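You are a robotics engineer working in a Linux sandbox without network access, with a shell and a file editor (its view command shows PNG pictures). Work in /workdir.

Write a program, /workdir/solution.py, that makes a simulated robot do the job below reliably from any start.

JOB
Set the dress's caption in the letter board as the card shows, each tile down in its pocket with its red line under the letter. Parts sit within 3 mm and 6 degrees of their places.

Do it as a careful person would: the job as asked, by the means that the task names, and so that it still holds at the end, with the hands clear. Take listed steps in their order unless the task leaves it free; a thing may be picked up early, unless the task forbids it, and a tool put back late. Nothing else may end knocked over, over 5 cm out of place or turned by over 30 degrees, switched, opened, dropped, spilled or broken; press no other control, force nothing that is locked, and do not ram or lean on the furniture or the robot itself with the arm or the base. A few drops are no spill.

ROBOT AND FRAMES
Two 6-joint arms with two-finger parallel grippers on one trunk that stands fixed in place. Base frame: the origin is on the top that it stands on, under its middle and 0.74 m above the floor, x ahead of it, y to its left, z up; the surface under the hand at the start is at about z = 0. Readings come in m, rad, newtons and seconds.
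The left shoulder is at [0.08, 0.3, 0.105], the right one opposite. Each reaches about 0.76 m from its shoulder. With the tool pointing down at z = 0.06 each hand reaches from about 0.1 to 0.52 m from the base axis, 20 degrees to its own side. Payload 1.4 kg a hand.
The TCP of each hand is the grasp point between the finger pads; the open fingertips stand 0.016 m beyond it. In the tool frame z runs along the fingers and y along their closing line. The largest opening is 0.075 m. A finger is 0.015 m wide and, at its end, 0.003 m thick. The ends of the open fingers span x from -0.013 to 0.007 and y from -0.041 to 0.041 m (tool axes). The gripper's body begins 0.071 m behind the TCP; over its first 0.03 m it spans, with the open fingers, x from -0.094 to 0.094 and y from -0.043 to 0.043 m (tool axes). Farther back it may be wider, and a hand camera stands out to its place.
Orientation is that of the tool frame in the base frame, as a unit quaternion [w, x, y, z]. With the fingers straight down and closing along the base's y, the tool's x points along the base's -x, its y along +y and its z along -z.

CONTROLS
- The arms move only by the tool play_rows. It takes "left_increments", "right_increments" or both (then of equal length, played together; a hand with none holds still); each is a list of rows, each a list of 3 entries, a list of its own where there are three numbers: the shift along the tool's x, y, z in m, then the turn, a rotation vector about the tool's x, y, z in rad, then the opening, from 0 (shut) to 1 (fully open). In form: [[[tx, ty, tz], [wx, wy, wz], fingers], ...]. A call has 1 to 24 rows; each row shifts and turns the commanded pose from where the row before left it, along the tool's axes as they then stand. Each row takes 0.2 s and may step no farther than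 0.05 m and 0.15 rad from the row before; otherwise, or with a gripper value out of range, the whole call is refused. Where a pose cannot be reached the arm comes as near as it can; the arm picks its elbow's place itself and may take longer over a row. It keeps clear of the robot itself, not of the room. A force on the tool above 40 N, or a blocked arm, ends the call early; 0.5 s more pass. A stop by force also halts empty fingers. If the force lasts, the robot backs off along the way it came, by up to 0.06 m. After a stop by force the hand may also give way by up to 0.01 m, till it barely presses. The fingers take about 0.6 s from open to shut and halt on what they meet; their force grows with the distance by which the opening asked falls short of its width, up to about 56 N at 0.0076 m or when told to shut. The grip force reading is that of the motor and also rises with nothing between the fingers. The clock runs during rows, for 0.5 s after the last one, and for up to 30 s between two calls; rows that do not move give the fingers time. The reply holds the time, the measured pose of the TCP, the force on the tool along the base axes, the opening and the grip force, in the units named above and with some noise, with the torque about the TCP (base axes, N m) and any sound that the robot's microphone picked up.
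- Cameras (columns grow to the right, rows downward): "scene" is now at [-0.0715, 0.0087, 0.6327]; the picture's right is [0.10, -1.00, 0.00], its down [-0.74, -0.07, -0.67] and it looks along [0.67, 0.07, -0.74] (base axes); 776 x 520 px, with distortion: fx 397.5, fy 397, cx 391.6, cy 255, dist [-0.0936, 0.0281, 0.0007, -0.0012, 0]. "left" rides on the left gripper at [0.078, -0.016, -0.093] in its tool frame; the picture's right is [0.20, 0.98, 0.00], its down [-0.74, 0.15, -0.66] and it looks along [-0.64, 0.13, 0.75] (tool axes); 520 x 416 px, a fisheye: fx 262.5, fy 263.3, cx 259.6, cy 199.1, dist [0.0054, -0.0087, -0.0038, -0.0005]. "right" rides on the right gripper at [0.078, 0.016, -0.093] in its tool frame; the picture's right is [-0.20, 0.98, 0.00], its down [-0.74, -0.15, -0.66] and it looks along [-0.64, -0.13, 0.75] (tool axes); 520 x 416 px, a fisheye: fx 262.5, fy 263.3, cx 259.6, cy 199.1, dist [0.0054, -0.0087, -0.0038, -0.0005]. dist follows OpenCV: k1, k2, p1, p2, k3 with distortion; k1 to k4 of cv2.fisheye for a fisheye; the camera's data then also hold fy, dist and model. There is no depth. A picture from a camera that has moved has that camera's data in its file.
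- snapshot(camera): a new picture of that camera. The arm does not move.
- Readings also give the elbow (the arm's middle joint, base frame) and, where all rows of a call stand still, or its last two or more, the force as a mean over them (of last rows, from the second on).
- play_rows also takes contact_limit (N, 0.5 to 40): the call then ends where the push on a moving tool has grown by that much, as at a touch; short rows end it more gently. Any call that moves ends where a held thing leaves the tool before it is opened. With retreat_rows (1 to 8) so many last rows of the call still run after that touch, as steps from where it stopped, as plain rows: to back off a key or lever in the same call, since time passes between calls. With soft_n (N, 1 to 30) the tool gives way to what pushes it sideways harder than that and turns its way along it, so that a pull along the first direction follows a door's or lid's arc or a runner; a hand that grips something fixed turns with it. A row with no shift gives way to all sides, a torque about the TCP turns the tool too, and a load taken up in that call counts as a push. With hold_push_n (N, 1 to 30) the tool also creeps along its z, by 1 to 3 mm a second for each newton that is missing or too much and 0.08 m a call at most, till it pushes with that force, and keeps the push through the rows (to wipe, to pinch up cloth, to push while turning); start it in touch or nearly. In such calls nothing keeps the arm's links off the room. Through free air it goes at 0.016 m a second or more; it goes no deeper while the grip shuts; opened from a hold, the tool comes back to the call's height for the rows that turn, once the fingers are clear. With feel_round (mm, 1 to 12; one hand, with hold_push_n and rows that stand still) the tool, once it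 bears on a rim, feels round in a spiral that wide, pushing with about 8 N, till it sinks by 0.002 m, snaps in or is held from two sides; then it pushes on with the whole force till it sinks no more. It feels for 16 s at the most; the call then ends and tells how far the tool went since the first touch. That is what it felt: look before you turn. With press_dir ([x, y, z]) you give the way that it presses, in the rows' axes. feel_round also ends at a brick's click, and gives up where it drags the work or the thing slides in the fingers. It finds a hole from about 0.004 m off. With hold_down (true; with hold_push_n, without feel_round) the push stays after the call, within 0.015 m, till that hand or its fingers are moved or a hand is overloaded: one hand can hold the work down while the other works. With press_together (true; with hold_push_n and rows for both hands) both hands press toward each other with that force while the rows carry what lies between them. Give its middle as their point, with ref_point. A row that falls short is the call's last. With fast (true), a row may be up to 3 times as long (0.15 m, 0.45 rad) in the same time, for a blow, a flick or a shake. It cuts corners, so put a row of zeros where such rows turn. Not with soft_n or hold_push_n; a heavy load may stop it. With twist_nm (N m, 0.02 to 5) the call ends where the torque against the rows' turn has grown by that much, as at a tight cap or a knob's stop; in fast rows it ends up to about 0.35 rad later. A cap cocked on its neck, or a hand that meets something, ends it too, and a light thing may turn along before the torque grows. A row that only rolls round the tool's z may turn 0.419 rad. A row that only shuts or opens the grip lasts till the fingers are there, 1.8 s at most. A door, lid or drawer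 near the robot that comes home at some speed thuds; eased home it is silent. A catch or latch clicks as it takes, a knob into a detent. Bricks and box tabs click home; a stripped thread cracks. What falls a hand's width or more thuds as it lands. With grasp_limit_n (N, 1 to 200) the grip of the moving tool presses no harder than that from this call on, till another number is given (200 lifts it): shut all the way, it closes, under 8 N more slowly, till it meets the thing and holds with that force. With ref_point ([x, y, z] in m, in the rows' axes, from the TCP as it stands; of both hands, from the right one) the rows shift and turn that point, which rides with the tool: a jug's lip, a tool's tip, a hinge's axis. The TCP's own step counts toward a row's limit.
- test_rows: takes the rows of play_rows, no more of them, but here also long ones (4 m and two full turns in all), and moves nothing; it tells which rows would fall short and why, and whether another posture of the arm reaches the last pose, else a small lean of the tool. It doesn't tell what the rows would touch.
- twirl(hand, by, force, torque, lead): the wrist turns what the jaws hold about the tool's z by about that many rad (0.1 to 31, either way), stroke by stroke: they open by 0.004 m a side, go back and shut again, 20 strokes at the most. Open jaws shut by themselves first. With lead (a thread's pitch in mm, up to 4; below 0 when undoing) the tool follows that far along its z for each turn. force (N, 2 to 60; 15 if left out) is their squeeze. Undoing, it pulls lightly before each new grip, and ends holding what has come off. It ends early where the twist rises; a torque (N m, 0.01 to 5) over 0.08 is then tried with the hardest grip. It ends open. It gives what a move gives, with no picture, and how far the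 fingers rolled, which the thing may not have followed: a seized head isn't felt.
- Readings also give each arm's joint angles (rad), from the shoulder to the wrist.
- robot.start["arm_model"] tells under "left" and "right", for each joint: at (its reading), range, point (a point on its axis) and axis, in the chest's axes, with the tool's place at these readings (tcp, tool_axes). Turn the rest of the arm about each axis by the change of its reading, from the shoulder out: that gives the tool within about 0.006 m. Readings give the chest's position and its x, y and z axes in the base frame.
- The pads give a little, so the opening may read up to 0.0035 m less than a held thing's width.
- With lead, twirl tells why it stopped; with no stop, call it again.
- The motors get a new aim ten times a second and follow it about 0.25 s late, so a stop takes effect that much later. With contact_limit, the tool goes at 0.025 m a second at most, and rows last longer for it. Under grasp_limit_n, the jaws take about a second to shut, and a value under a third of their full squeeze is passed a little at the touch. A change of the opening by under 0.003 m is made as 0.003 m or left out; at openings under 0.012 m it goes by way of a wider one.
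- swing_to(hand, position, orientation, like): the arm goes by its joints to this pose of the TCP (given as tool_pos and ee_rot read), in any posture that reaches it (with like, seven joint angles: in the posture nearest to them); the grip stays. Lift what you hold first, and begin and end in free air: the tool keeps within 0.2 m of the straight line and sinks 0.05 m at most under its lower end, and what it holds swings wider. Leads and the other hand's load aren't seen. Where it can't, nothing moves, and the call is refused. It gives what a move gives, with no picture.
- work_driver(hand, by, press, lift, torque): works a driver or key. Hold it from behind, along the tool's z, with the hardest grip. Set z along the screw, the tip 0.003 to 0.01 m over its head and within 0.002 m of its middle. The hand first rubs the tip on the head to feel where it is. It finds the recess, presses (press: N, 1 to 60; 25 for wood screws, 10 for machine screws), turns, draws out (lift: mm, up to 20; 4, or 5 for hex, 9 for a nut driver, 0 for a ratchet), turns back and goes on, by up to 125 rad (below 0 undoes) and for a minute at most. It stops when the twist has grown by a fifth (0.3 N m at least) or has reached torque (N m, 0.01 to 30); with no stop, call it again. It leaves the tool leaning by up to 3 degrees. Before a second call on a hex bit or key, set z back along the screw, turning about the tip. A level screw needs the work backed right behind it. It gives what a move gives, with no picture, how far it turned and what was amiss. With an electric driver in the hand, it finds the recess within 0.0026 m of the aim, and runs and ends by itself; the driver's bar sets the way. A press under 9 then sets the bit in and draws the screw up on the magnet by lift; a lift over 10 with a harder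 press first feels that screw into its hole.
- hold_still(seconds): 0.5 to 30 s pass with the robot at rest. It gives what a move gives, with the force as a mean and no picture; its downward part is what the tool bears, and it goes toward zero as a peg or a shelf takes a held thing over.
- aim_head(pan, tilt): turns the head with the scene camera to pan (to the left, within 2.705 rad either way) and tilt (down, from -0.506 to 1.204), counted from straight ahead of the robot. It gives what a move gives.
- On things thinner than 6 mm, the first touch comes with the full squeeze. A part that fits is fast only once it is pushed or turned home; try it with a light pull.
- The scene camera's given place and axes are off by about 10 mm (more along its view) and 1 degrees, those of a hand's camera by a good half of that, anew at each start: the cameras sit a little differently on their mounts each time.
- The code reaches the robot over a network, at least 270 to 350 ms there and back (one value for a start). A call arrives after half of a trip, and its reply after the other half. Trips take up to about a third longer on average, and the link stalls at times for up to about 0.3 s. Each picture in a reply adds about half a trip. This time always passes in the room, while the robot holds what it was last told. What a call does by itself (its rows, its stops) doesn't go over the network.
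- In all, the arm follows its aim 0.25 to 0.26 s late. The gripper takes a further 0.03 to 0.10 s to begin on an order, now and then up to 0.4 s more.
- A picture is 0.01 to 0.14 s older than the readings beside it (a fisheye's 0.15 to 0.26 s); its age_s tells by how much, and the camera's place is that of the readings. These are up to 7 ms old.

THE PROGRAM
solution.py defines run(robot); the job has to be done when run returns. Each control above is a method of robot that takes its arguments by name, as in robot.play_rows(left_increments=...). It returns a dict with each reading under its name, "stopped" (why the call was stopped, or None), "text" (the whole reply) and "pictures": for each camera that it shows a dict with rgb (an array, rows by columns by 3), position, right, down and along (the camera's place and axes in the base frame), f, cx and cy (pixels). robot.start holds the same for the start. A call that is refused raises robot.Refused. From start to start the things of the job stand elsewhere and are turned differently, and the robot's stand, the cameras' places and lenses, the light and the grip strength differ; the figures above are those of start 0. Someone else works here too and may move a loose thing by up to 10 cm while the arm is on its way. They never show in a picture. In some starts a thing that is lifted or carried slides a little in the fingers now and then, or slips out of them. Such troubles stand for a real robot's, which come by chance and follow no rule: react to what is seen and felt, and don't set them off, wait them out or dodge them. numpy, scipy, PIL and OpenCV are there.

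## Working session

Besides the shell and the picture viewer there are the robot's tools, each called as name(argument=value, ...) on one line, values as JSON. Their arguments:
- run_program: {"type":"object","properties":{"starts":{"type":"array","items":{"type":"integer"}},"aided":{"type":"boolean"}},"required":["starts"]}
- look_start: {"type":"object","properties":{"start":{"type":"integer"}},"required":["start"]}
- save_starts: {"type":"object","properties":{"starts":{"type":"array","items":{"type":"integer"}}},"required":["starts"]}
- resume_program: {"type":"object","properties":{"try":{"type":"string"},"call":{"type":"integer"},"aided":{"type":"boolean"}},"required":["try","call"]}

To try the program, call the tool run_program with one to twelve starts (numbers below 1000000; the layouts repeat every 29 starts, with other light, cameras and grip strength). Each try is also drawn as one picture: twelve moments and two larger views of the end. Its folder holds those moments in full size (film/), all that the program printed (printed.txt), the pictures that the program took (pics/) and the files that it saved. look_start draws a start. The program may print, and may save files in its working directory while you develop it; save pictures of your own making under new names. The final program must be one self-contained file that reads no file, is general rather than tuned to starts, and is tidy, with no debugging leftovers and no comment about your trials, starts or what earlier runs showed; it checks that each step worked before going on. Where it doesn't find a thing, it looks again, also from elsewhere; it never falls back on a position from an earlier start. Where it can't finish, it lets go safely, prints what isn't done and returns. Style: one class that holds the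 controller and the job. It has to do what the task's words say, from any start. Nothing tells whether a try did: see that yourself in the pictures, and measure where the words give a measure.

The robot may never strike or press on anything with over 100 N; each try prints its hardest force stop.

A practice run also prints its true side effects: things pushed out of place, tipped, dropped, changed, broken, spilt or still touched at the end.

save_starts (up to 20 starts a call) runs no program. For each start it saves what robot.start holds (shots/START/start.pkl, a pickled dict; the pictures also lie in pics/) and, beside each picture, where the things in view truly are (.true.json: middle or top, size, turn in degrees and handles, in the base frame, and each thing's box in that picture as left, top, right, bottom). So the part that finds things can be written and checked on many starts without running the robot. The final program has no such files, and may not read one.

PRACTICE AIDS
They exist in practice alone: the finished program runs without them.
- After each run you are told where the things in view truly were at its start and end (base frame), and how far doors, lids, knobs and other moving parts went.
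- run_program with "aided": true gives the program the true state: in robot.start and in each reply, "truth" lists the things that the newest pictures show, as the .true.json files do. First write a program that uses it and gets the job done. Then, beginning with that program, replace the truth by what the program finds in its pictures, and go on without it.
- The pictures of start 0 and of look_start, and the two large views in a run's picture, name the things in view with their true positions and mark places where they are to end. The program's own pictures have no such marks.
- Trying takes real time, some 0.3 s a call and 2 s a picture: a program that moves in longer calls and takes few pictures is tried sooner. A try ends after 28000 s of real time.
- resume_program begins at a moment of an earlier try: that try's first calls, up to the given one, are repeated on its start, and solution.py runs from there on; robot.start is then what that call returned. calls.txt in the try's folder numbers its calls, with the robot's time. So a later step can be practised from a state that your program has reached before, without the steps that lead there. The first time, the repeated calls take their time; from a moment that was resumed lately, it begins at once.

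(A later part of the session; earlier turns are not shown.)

```bash
cd /workdir/dev; ls; wc -l src/*; cat build.sh; cat x_drop.py; cat tail.py
```

```text
a1.py
a2.py
a3.py
a4.py
a5.py
a6.py
base_exp.py
build.sh
calib_board.py
cap.py
cb3.py
cb4.py
e1.py
e81.py
e82.py
e83.py
e84.py
e85.py
ed.py
f1.py
f2.py
hv.py
kin0.py
lib.py
mkviews.py
mont.py
out
ov.py
ov2.py
ov3.py
ov4.py
p1.py
p2.py
p3.py
p9.py
q1.py
q10.py
q11.py
q12.py
q2.py
q3.py
q4.py
q5.py
q6.py
q7.py
q8.py
q9.py
r1.py
r10.py
r11.py
r12.py
r13.py
r14.py
r15.py
r16.py
r17.py
r18.py
r19.py
r2.py
r20.py
r21.py
r22.py
r23.py
r24.py
r25.py
r26.py
r27.py
r28.py
r29.py
r3.py
r30.py
r31.py
r32.py
r33.py
r34.py
r4.py
r5.py
r6.py
r7.py
r8.py
r9.py
reach.py
rs.py
show.py
sm.sh
src
src_ctx4
src_ctx6
src_ctx8
src_v1
t1.py
t2.py
t3.py
t4.py
t5.py
t6.py
t7.py
t8.py
tail.py
tf.sh
v0.py
x2.py
x3.py
x4.py
x5.py
x_drop.py
x_fric.py
   65 src/a_head.py
  189 src/b_geom.py
  277 src/c_cam.py
  270 src/d_find.py
  257 src/e_class.py
  163 src/f_move.py
  286 src/g_see.py
  356 src/h_job.py
 1863 total
#!/bin/bash
cd /workdir/dev
if [ "$1" = final ]; then cat src/[a-y]_*.py > ../solution.py; else cat src/[a-y]_*.py tail.py $1 > ../solution.py; fi
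python -m py_compile ../solution.py && wc -l ../solution.py


# ======== practice-only: let the carried tile fall now and then, to try the recovery
import sys as _sys
_RND=np.random.default_rng(); _CARRIES=[0]; _LEFT=[7]; _play=Typesetter.play
def _dplay(s,arm,way,*a,**k):
    if arm.tile and not arm.tile.tumbled and _sys._getframe(1).f_code.co_name=='travel' and len(way)>3:
        _CARRIES[0]+=1
        if _CARRIES[0]>=3 and _LEFT[0]:
            way=np.array(way); u=np.linspace(1,len(way)-1,200); fine=np.array([np.interp(u,np.arange(len(way)),w) for w in way.T]).T
            P=s.tool(arm,fine)@arm.grip; c=P[:,:3,3]*[1,1,0]
            d=np.array([distance_to((levelled(b),[*z[:2],0]),c) for b,z in s.boxes()[5:]])
            edge=np.flatnonzero(((d>.001)&(d<.007)).any(0))
            if len(edge):
                _CARRIES[0]=0; _LEFT[0]-=1; n=int(_RND.choice(edge)); m=int(u[n])
                _play(s,arm,list(way[:m])+[fine[n]],*a,**k)
                arm.opening=arm.width+.012; _play(s,arm,[fine[n]]*2,*a,**k); s.set_fingers(arm,0)
                _p('SLIP',_nm(arm.tile),_f(P[n,:3,3]),'board',_f((inverse(s.board())@P[n])[:2,3])); _c('slip'); return False
    return _play(s,arm,way,*a,**k)
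Typesetter.play=_dplay


# ======== practice-only logging
import pickle as _pk, time as _tm, traceback as _tb
_CAP=2000
_LOG=[]; _MV=[]; _J=[None]; _T=[]; _N=[0]; _NAMES=dict(zip([0,1,2,3,4,5,7,8,9,10,11,14,15,16,18,19,20],'VELVETDRESS£55U26')); _C={}; _W=[_tm.time()]
class _Cap(BaseException): pass
def _f(a,k=1e3): return np.array2string(np.asarray(a,float)*k,precision=1,floatmode='fixed',suppress_small=True,max_line_width=200)
def _mm(v): return _f(np.r_[v[:3]*1e3,np.degrees(v[3:])],1)
def _p(*a): _T.append(f'{_N[0]:4d} '+' '.join(map(str,a)))
def _c(k): _C[k]=_C.get(k,0)+1
class _Robot:
    def __init__(s,r): s.r=r; s.start=r.start; s.Refused=r.Refused; s.last=r.start
    def __getattr__(s,n):
        def f(**k):
            if _N[0]>_CAP or _tm.time()-_W[0]>5400: raise _Cap()
            try: rep=getattr(s.r,n)(**k)
            except s.Refused as e: _p('REFUSED',n,str(e)[:150]); _c('refused'); raise
            _N[0]+=1; s.last=rep
            if n=='hold_still': _c('rest')
            if n=='test_rows': _p('test',repr(rep['text'][:130]))
            if n=='play_rows':
                a=[a for a in _J[0].arms if a.name+'_increments' in k][0]
                _MV.append(dict(call=_N[0],arm=a.name,rows=k[a.name+'_increments'],t=rep['t'],q=rep[a.name+'_joint angles'],pos=rep[a.name+'_tool_pos'],cmd=a.command,force=rep[a.name+'_ft_force'],w=rep[a.name+'_gripper_width'],gf=rep[a.name+'_gripper_force'],text=rep['text'][:500] if rep['stopped'] or np.linalg.norm(a.command[:3,3]-rep[a.name+'_tool_pos'])>.012 else ''))
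            if rep.get('stopped'): _p('STOPPED',rep['stopped'][:120]); _c('stop')
            for l in rep.get('text','').split('\n'):
                if 'short' in l or 'sound' in l or 'thud' in l: _p('TEXT',l[:200]); _c('text')
            return rep
        return f
def _wrap(name,before=None,after=None):
    old=getattr(Typesetter,name)
    def new(s,*a,**k):
        x=before(s,*a,**k) if before else None
        r=old(s,*a,**k)
        if after: after(s,r,x,*a,**k)
        return r
    setattr(Typesetter,name,new)
def _nm(t): return '*' if t.tumbled else _NAMES.get(max(t.scores,key=t.scores.get),'?')
def _gr(s,k): G=s.grasps; return f'q{G.quarter[k]} tilt{np.degrees(np.arccos(-G.pose[k,2,2]))*np.sign(-G.pose[k][2,0]):.0f} inc{np.degrees(np.arcsin(G.pose[k,2,1])):.0f} w{G.width[k]*1e3:.0f}'
_FIT=[None]; _sm=search_model
def search_model(*a,**k):
    _FIT[0]=r=_sm(*a,**k); return r
_FT=[None]; _ft=follow_tile
def follow_tile(view,pose,*a,**k):
    _FT[0]=r=_ft(view,pose,*a,**k); _LOG[-1].setdefault('fits',[]).append(r.pose)
    _p('    tile','clear' if r.clear else 'found' if r.found else 'NOTFOUND',f'{r.share:.2f} {r.count}',_mm(untwist(inverse(pose)@r.pose))); r.found or _c('unfit'); return r
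def _pre_look(s,arm): _FIT[0]=None
def _look(s,v,x,arm):
    f=_FIT[0]
    _LOG.append(dict(call=_N[0],arm=arm.name,pose=v.pose,tool=s.tool(arm),board=s.board(),seen=v.board,grip=arm.grip if arm.tile else None,filled=set(s.filled),width=arm.width,mount=arm.mount,read=arm.read,told=v.told,tiles=[t.pose for t in s.tiles],card=s.card_pose(),state=s.state.copy(),gains=arm.gains))
    _p('  look',arm.name[0],'board',bool(v.board),'LOST'*bool(s.board_lost),f and f'{f.share:.2f} {f.count}',_mm(f.offset) if f and f.count else '')
_wrap('look',_pre_look,_look)
_wrap('look_from_head',None,lambda s,r,x:(_c('head'),_p('HEAD board',_f(s.state[BOARD]*[1e3,1e3,57.3],1),len(s.glyphs))))
_wrap('calibrate',None,lambda s,r,x,arm:_p('CAL',arm.name,_f(s.state[arm.errors][:6],57.3),_f(s.state[arm.errors][FOOT]),_f(s.state[arm.errors][TOOL]),'tiles',len(s.tiles)))
_wrap('survey',lambda s,w:_N[0],lambda s,r,x,w:_N[0]>x and (_c('survey'),_p('SURVEY',_N[0]-x,len(s.tiles),'of',len(s.glyphs)-len(s.filled),' '.join(f'{_nm(t)}:{max(t.scores.values()):.2f}({t.pose[0,3]*1e3:.0f},{t.pose[1,3]*1e3:.0f},{t.pose[2,3]*1e3:.0f})' for t in s.tiles))))
_wrap('pick',lambda s,p:_p('PICK',_nm(p.tile),_f(p.tile.pose[:3,3]),p.arm.name,_gr(s,p.grasp),'->',p.pocket if p.pocket is not None else _f(p.place[:2,3]),f'cost {p.cost:.1f}'),lambda s,r,x,p:(_c('pick' if r else 'nopick'),_p(' picked',r,p.arm.width,_mm(untwist(s.grasps.pose[p.grasp]@p.arm.grip)) if r else '')))
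_wrap('rake_tile',lambda s,p:(_c('drag'),_p('DRAG',_nm(p.tile),_f(p.tile.pose[:3,3]),p.arm.name,_f(p.way),f'tilt {np.degrees(np.arccos(-p.touch[2,2])):.0f} cost {p.cost:.1f}')),lambda s,r,x,p:_p('DRAGGED',_f(p.tile.pose[:3,3]),any(t is p.tile for t in s.tiles)))
_wrap('pull_board',lambda s,p:(_c('pull'),_p('PULL',p.pocket,p.arm.name,f'cost {p.cost:.1f}')),lambda s,r,x,p:_p('PULLED',_f(s.pulled)))
_wrap('glide',None,lambda s,r,x,arm,poses,*a,**k:'lag' in k and _p('   haul',_f(s.tool(arm)[:3,3]),'lead',_f(arm.command[:3,3]-arm.read[:3,3])))
_wrap('insert',None,lambda s,r,x,arm,p:(_c('in' if p in s.filled else 'notin'),_p('INSERT',p,p in s.filled)))
_wrap('press_in',None,lambda s,r,x,arm,p:(r or _c('nopress'),_p(' press',r)))
_wrap('align',None,lambda s,r,x,arm,p:(r or _c('noalign'),_p(' align',r)))
_wrap('put_down',None,lambda s,r,x,*a:(_c('down'),_p('PUT DOWN')))
_wrap('inspect',None,lambda s,r,x:(_c('inspect'),_p('INSPECTED',len(s.filled))))
_wrap('lose',None,lambda s,r,x,t:(_c('lose'),_p('LOSE',_nm(t),_f(t.pose[:3,3]))))
_wrap('note_mishap',lambda s:(_c('mishap'),_p('MISHAP')))
_wrap('watch',None,lambda s,r,x,arm:_LOG[-1].update(grip=arm.grip) if r else (_c('drop'),_p('DROPPED')))
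_wrap('is_barred',None,lambda s,r,x,arm,g,m:r and (_c('barred'),_p('BARRED')))
_wrap('travel',None,lambda s,r,x,arm,g:r or (_c('nogo'),_p('TRAVEL FAILED',arm.name,_f(g[:3,3]),_mm(untwist(inverse(g)@s.tool(arm))))))
_wrap('nudge',lambda s,*a:_N[0],lambda s,r,x,arm,g,*a:_p('   nudge',_N[0]-x,_f(s.tool(arm)[:3,3]-g[:3,3]),'lead',_f(arm.command[:3,3]-arm.read[:3,3])))
_wrap('check_pocket',lambda s,p,v:_FT.__setitem__(0,None),lambda s,r,x,p,v:(p in s.filled or _c('unset'),_p('  CHECK',p,'skipped' if _FT[0] is None else 'ok' if p in s.filled else 'BAD')))
_wrap('examine',lambda s,p:(_c('examine'),_p('EXAMINE',_f(p)),len(s.tiles))[2],lambda s,r,x,p:_p('EXAMINED',len(s.tiles)-x,*([_f((s.tiles[-1].pose@shift(0,0,.01))[:3,3]),'up',_f(s.tiles[-1].pose[2,:3],1)] if s.tiles and s.tiles[-1].tumbled else [])))
_of=Typesetter.offset_from
def _off(s,p,pose):
    r=_of(s,p,pose)
    if abs(r[:2]).max()<.02: _p('    offset',_mm(r))
    return r
Typesetter.offset_from=_off
def run(robot):
    J=_J[0]=Typesetter(_Robot(robot)); t=_tm.process_time(); _W[0]=_tm.time()
    try: J.run()
    except _Cap: print('CAPPED')
    finally:
        print('filled',len(J.filled),'calls',_N[0],'cpu',round(_tm.process_time()-t),'wall',round(_tm.time()-_W[0]),_C)
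        open('trace.txt','w').write('\n'.join(_T)+'\n'); _pk.dump(_LOG,open('log.pkl','wb')); _pk.dump(_MV,open('moves.pkl','wb'))
```

```bash
cd /workdir/dev; cat src/a_head.py src/b_geom.py
```

```text
"""Set the caption that the card shows in the letter board, tile by tile.

The head camera finds the board and reads the card.  The hand cameras find and read the tiles,
calibrate the arms against the board, and guide every grasp and every insertion.
"""
from contextlib import suppress
from itertools import combinations, compress, product
from types import SimpleNamespace as Record

import cv2
import numpy as np
from scipy import ndimage
from scipy.optimize import differential_evolution, linear_sum_assignment
from scipy.spatial.transform import Rotation

# The things, in metres.  Their frames lie in the middle of the underside, with x along the
# writing and y toward its top.
TILE, ROUNDING = np.array([0.030, 0.038, 0.020]), 0.0008
BAR_Y, BAR_HALF = -0.0134, np.array([0.0110, 0.0016])
BOARD_HALF, BOARD_TOP = np.array([0.151, 0.0999]), 0.018
POCKET_HALF, POCKET_FLOOR, CHAMFER = np.array([0.0155, 0.0194]), 0.012, 0.001
POCKETS = np.array([[0.042 * (column - 3), 0.0497 - 0.060 * row]
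                    for row in range(3) for column in range(7)])

# The card.  Its frame lies in the middle of its green panel, where the board is drawn enlarged.
PANEL_HALF, CARD_BORDER, CARD_STAND = np.array([0.199, 0.1385]), 0.014, 0.12
CELLS = np.array([[0.0542 * (column - 3), 0.0572 - 0.0755 * row] for row in range(3) for column in range(7)])
CELL_SCALE = np.array([1.58, 1.66])

# The arms.
SIDES = {"left": 1, "right": -1}
UPPER_ARM, FOREARM, WRIST, HAND = 0.264, (0.245, 0.060), 0.074, (0.1663, 0.0, -0.044)
JOINT_RANGE = np.array([[-2.58, 2.58], [-1.536, 2.059], [0.46, 3.054],
                        [-1.536, 1.536], [-1.536, 1.536], [-2.059, 2.059]])
ELBOW_GIVE = np.array([0, 0, 0.1, 0, 0, 0])  # the elbow can truly be this much straighter than it may read
JOINT_STEP = np.array([0.09, 0.018, 0.04, 0.09, 0.09, 0.09])  # per row; a quicker shoulder lets the hand dip
FULL_OPENING = 0.075
FINGER_OUTLINE = np.array([[0.0139, 0.0155, -0.0486], [0.0098, 0.0057, -0.0142], [0.0071, 0.0026, 0.016],
                           [0.0071, 0.0, 0.016], [-0.0062, 0.0, 0.016], [-0.0429, 0.0, -0.0376]])

GRIP_FORCE = 25
TIP_HEIGHT = 0.0095  # of the fingertips over the underside of a held tile
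CARRY_HEIGHT = 0.046  # of a carried tile over the table
BOARD_PULL = 0.05  # how far the fingertips go to pull the board nearer, which moves it a centimetre less
EDGE_ON = 0.65  # tilt of a hand from which its camera hardly sees the face of a held tile
AWKWARD, REMOTE = 2.2, 3.2  # costs from which it pays to bring a tile, or a pocket, nearer first
CRAMPED = 0.16  # distance from an arm's foot within which its hand may be barred

# Spread of the errors that are calibrated.  For an arm: the joints' offsets, their play, the place
# of its foot, and the pose of its tool.  Then the pose of the head's camera, and that of the board.
OFFSETS, PLAY, FOOT, TOOL = slice(0, 6), slice(6, 12), slice(12, 15), slice(15, 21)
HEAD, BOARD = slice(42, 48), slice(48, 51)
ARM_SPREAD = np.append([0.012, 0.01, 0.016, 0.05, 0.025, 0.045], np.repeat([0.0025, 0.004, 0.0025, 0.0007, 0.007], 3))
SPREAD = np.concatenate([ARM_SPREAD, ARM_SPREAD, [0.007, 0.007, 0.02] + [0.012] * 3, [0.1, 0.1, 0.5]])

# How far a tile may be from a first guess, in shift and turn: on the table, on something else, in a pocket.
LYING = np.array([0.004, 0.004, 0.002, 0.005, 0.005, 0.06])
PERCHED = np.array([0.004, 0.004, 0.004, 0.1, 0.1, 0.1])
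SEATED = np.array([0.001, 0.001, 0.0015, 0.03, 0.03, 0.02])

LEGIBLE = 0.9  # likeness to a glyph of the card from which a tile counts as read
SAME_LETTER = 0.955  # likeness from which two glyphs of the card count as one

# What an edge of a model looks like, going inward.
GREENER, DARKER, CREAMIER, DIFFERENT = range(4)


# ---------------------------------------------------------------- poses and kinematics

def shift(x, y, z):
    x, y, z = np.broadcast_arrays(x, y, z)
    pose = np.tile(np.eye(4), x.shape + (1, 1))
    pose[..., :3, 3] = np.stack([x, y, z], -1)
    return pose


def turn(axis, angle):
    angle = np.asarray(angle, float)
    i, j = {"x": (1, 2), "y": (2, 0), "z": (0, 1)}[axis]
    pose = np.tile(np.eye(4), angle.shape + (1, 1))
    pose[..., i, i] = pose[..., j, j] = np.cos(angle)
    pose[..., j, i] = np.sin(angle)
    pose[..., i, j] = -np.sin(angle)
    return pose


def flat(x, y, yaw, z=0.0):
    return shift(x, y, z) @ turn("z", yaw)


def twist(vectors):
    """The pose for a shift and a rotation vector."""
    vectors = np.asarray(vectors, float)
    pose = shift(*vectors[..., :3].T)
    pose[..., :3, :3] = Rotation.from_rotvec(vectors[..., 3:]).as_matrix()
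    return pose


def untwist(pose):
    return np.concatenate([pose[:3, 3], Rotation.from_matrix(pose[:3, :3]).as_rotvec()])


def inverse(pose):
    return np.linalg.inv(pose)


def apply(pose, points):
    return points @ np.swapaxes(pose[..., :3, :3], -1, -2) + pose[..., None, :3, 3]


def yaw_of(pose):
    return np.arctan2(pose[..., 1, 0], pose[..., 0, 0])


def lean_of(pose):
    return np.arccos(np.clip(pose[..., 2, 2], -1, 1))


def levelled(pose, z=0.0):
    return flat(pose[0, 3], pose[1, 3], yaw_of(pose), z)


def apart(a, b):
    """Distance between two poses as seen from above."""
    return np.linalg.norm(a[..., :2, 3] - b[..., :2, 3], axis=-1)


def forward(side, q):
    """Pose of the TCP at the joint angles q."""
    q = np.moveaxis(np.asarray(q, float), -1, 0)
    return (flat(0.06, 0.3 * side, q[0], 0.105) @ shift(0.02, 0, 0) @ turn("y", q[1])
            @ shift(0, 0, UPPER_ARM) @ turn("y", q[2] - np.pi / 2)
            @ shift(FOREARM[0], 0, FOREARM[1]) @ turn("y", q[3]) @ shift(WRIST, 0, 0)
            @ turn("z", q[4]) @ turn("x", q[5]) @ shift(*HAND) @ turn("y", np.pi / 2))


def backward(side, pose):
    """Joint angles for a pose of the TCP; out of reach, the elbow comes out straight."""
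    wrist = pose @ (turn("y", -np.pi / 2) @ shift(*-np.array(HAND)))
    x, y, z = np.moveaxis(wrist[..., :3, 3] - [0.06, 0.3 * side, 0.105], -1, 0)
    pan = np.arctan2(y, x)
    m = turn("z", -pan) @ wrist
    pitch = np.arctan2(-m[..., 2, 0], m[..., 0, 0])
    out, up = np.hypot(x, y) - 0.02 - WRIST * np.cos(pitch), z + WRIST * np.sin(pitch)
    span, fore = np.hypot(out, up), np.hypot(*FOREARM)
    bend = np.arccos(np.clip((span ** 2 - UPPER_ARM ** 2 - fore ** 2) / (2 * UPPER_ARM * fore), -1, 1))
    shoulder = np.arctan2(out, up) - np.arctan2(fore * np.sin(bend), UPPER_ARM + fore * np.cos(bend))
    elbow = bend + np.arctan2(FOREARM[1], FOREARM[0])
    return np.stack([pan, shoulder, elbow, pitch - shoulder - elbow + np.pi / 2,
                     np.arcsin(np.clip(m[..., 1, 0], -1, 1)), np.arctan2(-m[..., 1, 2], m[..., 1, 1])], -1)


def room_in_range(q):
    return np.minimum(q - JOINT_RANGE[:, 0], JOINT_RANGE[:, 1] - q).min(-1)


def kept_in_range(q):
    """The joint angles brought into their range; too straight an elbow draws the hand back, not down."""
    lacking = np.maximum(JOINT_RANGE[2, 0] - q[..., 2:3], 0)
    return np.clip(q + lacking * [0, -0.49, 1, -0.51, 0, 0], *JOINT_RANGE.T)


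def aimed(heading, tilt, roll=0.0):
    """Orientation of a hand whose fingers point down, tilted toward the heading, away from its camera."""
    return turn("z", heading) @ turn("y", np.pi - np.asarray(tilt)) @ turn("z", roll)


def box_corners(size):
    return np.array([[x, y, z] for x in (-0.5, 0.5) for y in (-0.5, 0.5) for z in (0, 1)]) * size


def bottom_of(pose):
    """Height of a tile's lowest corner."""
    return apply(pose, box_corners(TILE))[..., 2].min(-1)


# ---------------------------------------------------------------- grasps and clearance

def hand_points():
    """Points on a shut hand, how they part as it opens, and the distance each is to keep."""
    points = []
    for z in (0.016, 0.011, 0.005, -0.002, -0.01, -0.02, -0.03, -0.045, -0.06):
        back = np.interp(-z, (-0.016, 0.01, 0.045, 0.06), (-0.006, -0.028, -0.068, -0.095))
        front, thick = 0.007 + 0.1 * (0.016 - z), 0.003 + 0.27 * (0.016 - z)
        points += [[x, jaw * y, z, jaw / 2] for jaw in (1, -1) for y in (0, thick)
                   for x in np.linspace(back, front, 3 if z > 0 else 5)]
    points += [[x, y, z, 0] for x in np.linspace(-0.095, 0.01, 5) for y in (-0.045, 0, 0.045)
               for z in (-0.062, -0.09)]
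    points += [[radius * np.cos(angle) - 0.044, radius * np.sin(angle), z, 0] for angle in np.arange(8) * np.pi / 4
               for z, radius in [(-0.13, 0.035), (-0.18, 0.05), (-0.24, 0.055)]]
    points = np.array(points)
    return points[:, :3], np.outer(points[:, 3], [0, 1, 0])


def camera_points(side):
    """Points on the camera of a hand and on its bracket."""
    case = (box_corners([0.024, 0.024, 0.024]) - [0, 0, 0.012]) @ turn("y", -0.72)[:3, :3].T
    bracket = [[x, y, -0.095] for x in (0.03, 0.06) for y in (-0.025, 0.025)]
    return np.concatenate([case + [0.087, -0.018 * side, -0.1035], bracket])


def distance_to(box, points):
    pose, size = box
    return (np.abs(apply(inverse(pose), points) - [0, 0, size[2] / 2]) - np.asarray(size) / 2).max(-1)


def clearance(poses, points, boxes):
    """How far points that ride on poses stay off the table and off boxes, beyond a margin."""
    placed = apply(poses, points)
    gap = placed[..., 2].copy()
    for box in boxes:
        near = distance_to(box, poses[:, :3, 3]) < 0.2
        gap[near] = np.minimum(gap[near], distance_to(box, placed[near]))
    return (gap - 0.025 * np.linalg.norm(points, axis=-1)).min(-1)


def grasp_table():
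    """Ways to hold a tile: the tool's pose in the tile's frame, the width gripped, and their costs.

    Square grasps can set a tile in a pocket.  Askew ones reach farther, and only fetch it.
    The rest come from all round, to right a tile that has tumbled.
    """
    square = product([*range(-40, 45, 5), 43, 46, 49], [0], [0], (0, 0.005, 0.01, 0.014))
    askew = product((40, 45, 49, 53, 57), range(-30, 31, 10), (-24, -16, -8, 0, 8, 16, 24), (0.005, 0.01, 0.014))
    outline = np.column_stack([rectangle(TILE[:2] / 2, (9, 9), 1)[0], np.full(36, TILE[2] - 0.004)])
    rows = []
    for (*angles, short), quarter in product([*square, *askew], range(4)):
        tilt, skew, roll = np.radians(angles)
        height = TIP_HEIGHT + 0.016 * np.cos(tilt) + 0.007 * abs(np.sin(tilt))
        pose = (turn("z", quarter * np.pi / 2) @ flat(-short, 0, skew)
                @ shift(-0.008 * np.sin(tilt), 0, height) @ aimed(0, tilt, roll))
        spanned = apply(inverse(pose), outline)
        width = 2 * np.abs(spanned[spanned[:, 2] < 0.021, 1]).max()
        off_square = np.arccos(min(abs(pose[1 - quarter % 2, 1]), 1))
        if short <= TILE[quarter % 2] / 2 - 0.0045 and off_square < 0.55 and width < 0.06:
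            to_right = 40 * short + 2 * off_square + 3 * abs(roll)
            to_insert = np.inf if skew or roll else 3 * abs(tilt) ** 3 + (abs(tilt) > EDGE_ON) + 0.2 * (quarter % 2)
            rows.append((pose, width, quarter, to_right, to_right + 0.6 * tilt ** 2, to_insert))
    axes = [turn("z", k * np.pi / 2) for k in range(4)] + [turn("x", k * np.pi / 2) for k in (1, 3)]
    for (k, axis), tilt, short in product(enumerate(axes), np.radians(range(0, 360, 10)), (0, 0.005)):
        pose = shift(0, 0, TILE[2] / 2) @ axis @ aimed(0, tilt) @ shift(0, 0, -0.016 - short)
        width, depth = TILE @ np.abs(pose[:3, 1:3])
        if depth / 2 - short > 0.009:
            rows.append((pose, width, 4 + k, 40 * short, np.inf, np.inf))
    names = "pose", "width", "quarter", "to_right", "to_pick", "to_insert"
    return Record(**dict(zip(names, map(np.array, zip(*rows)))))


def squared(grip):
    """A tile's pose in the tool frame once the shutting fingers have centred and squared it."""
    axis = grip[:3, np.argmax(np.abs(grip[1, :3]))]
    middle = (grip @ shift(0, 0, TILE[2] / 2))[:3, 3]
    rotation = Rotation.align_vectors([0, np.sign(axis[1]), 0], axis)[0].as_rotvec()
    return shift(*middle * [1, 0, 1]) @ twist([0, 0, 0, *rotation]) @ shift(*-middle) @ grip
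```

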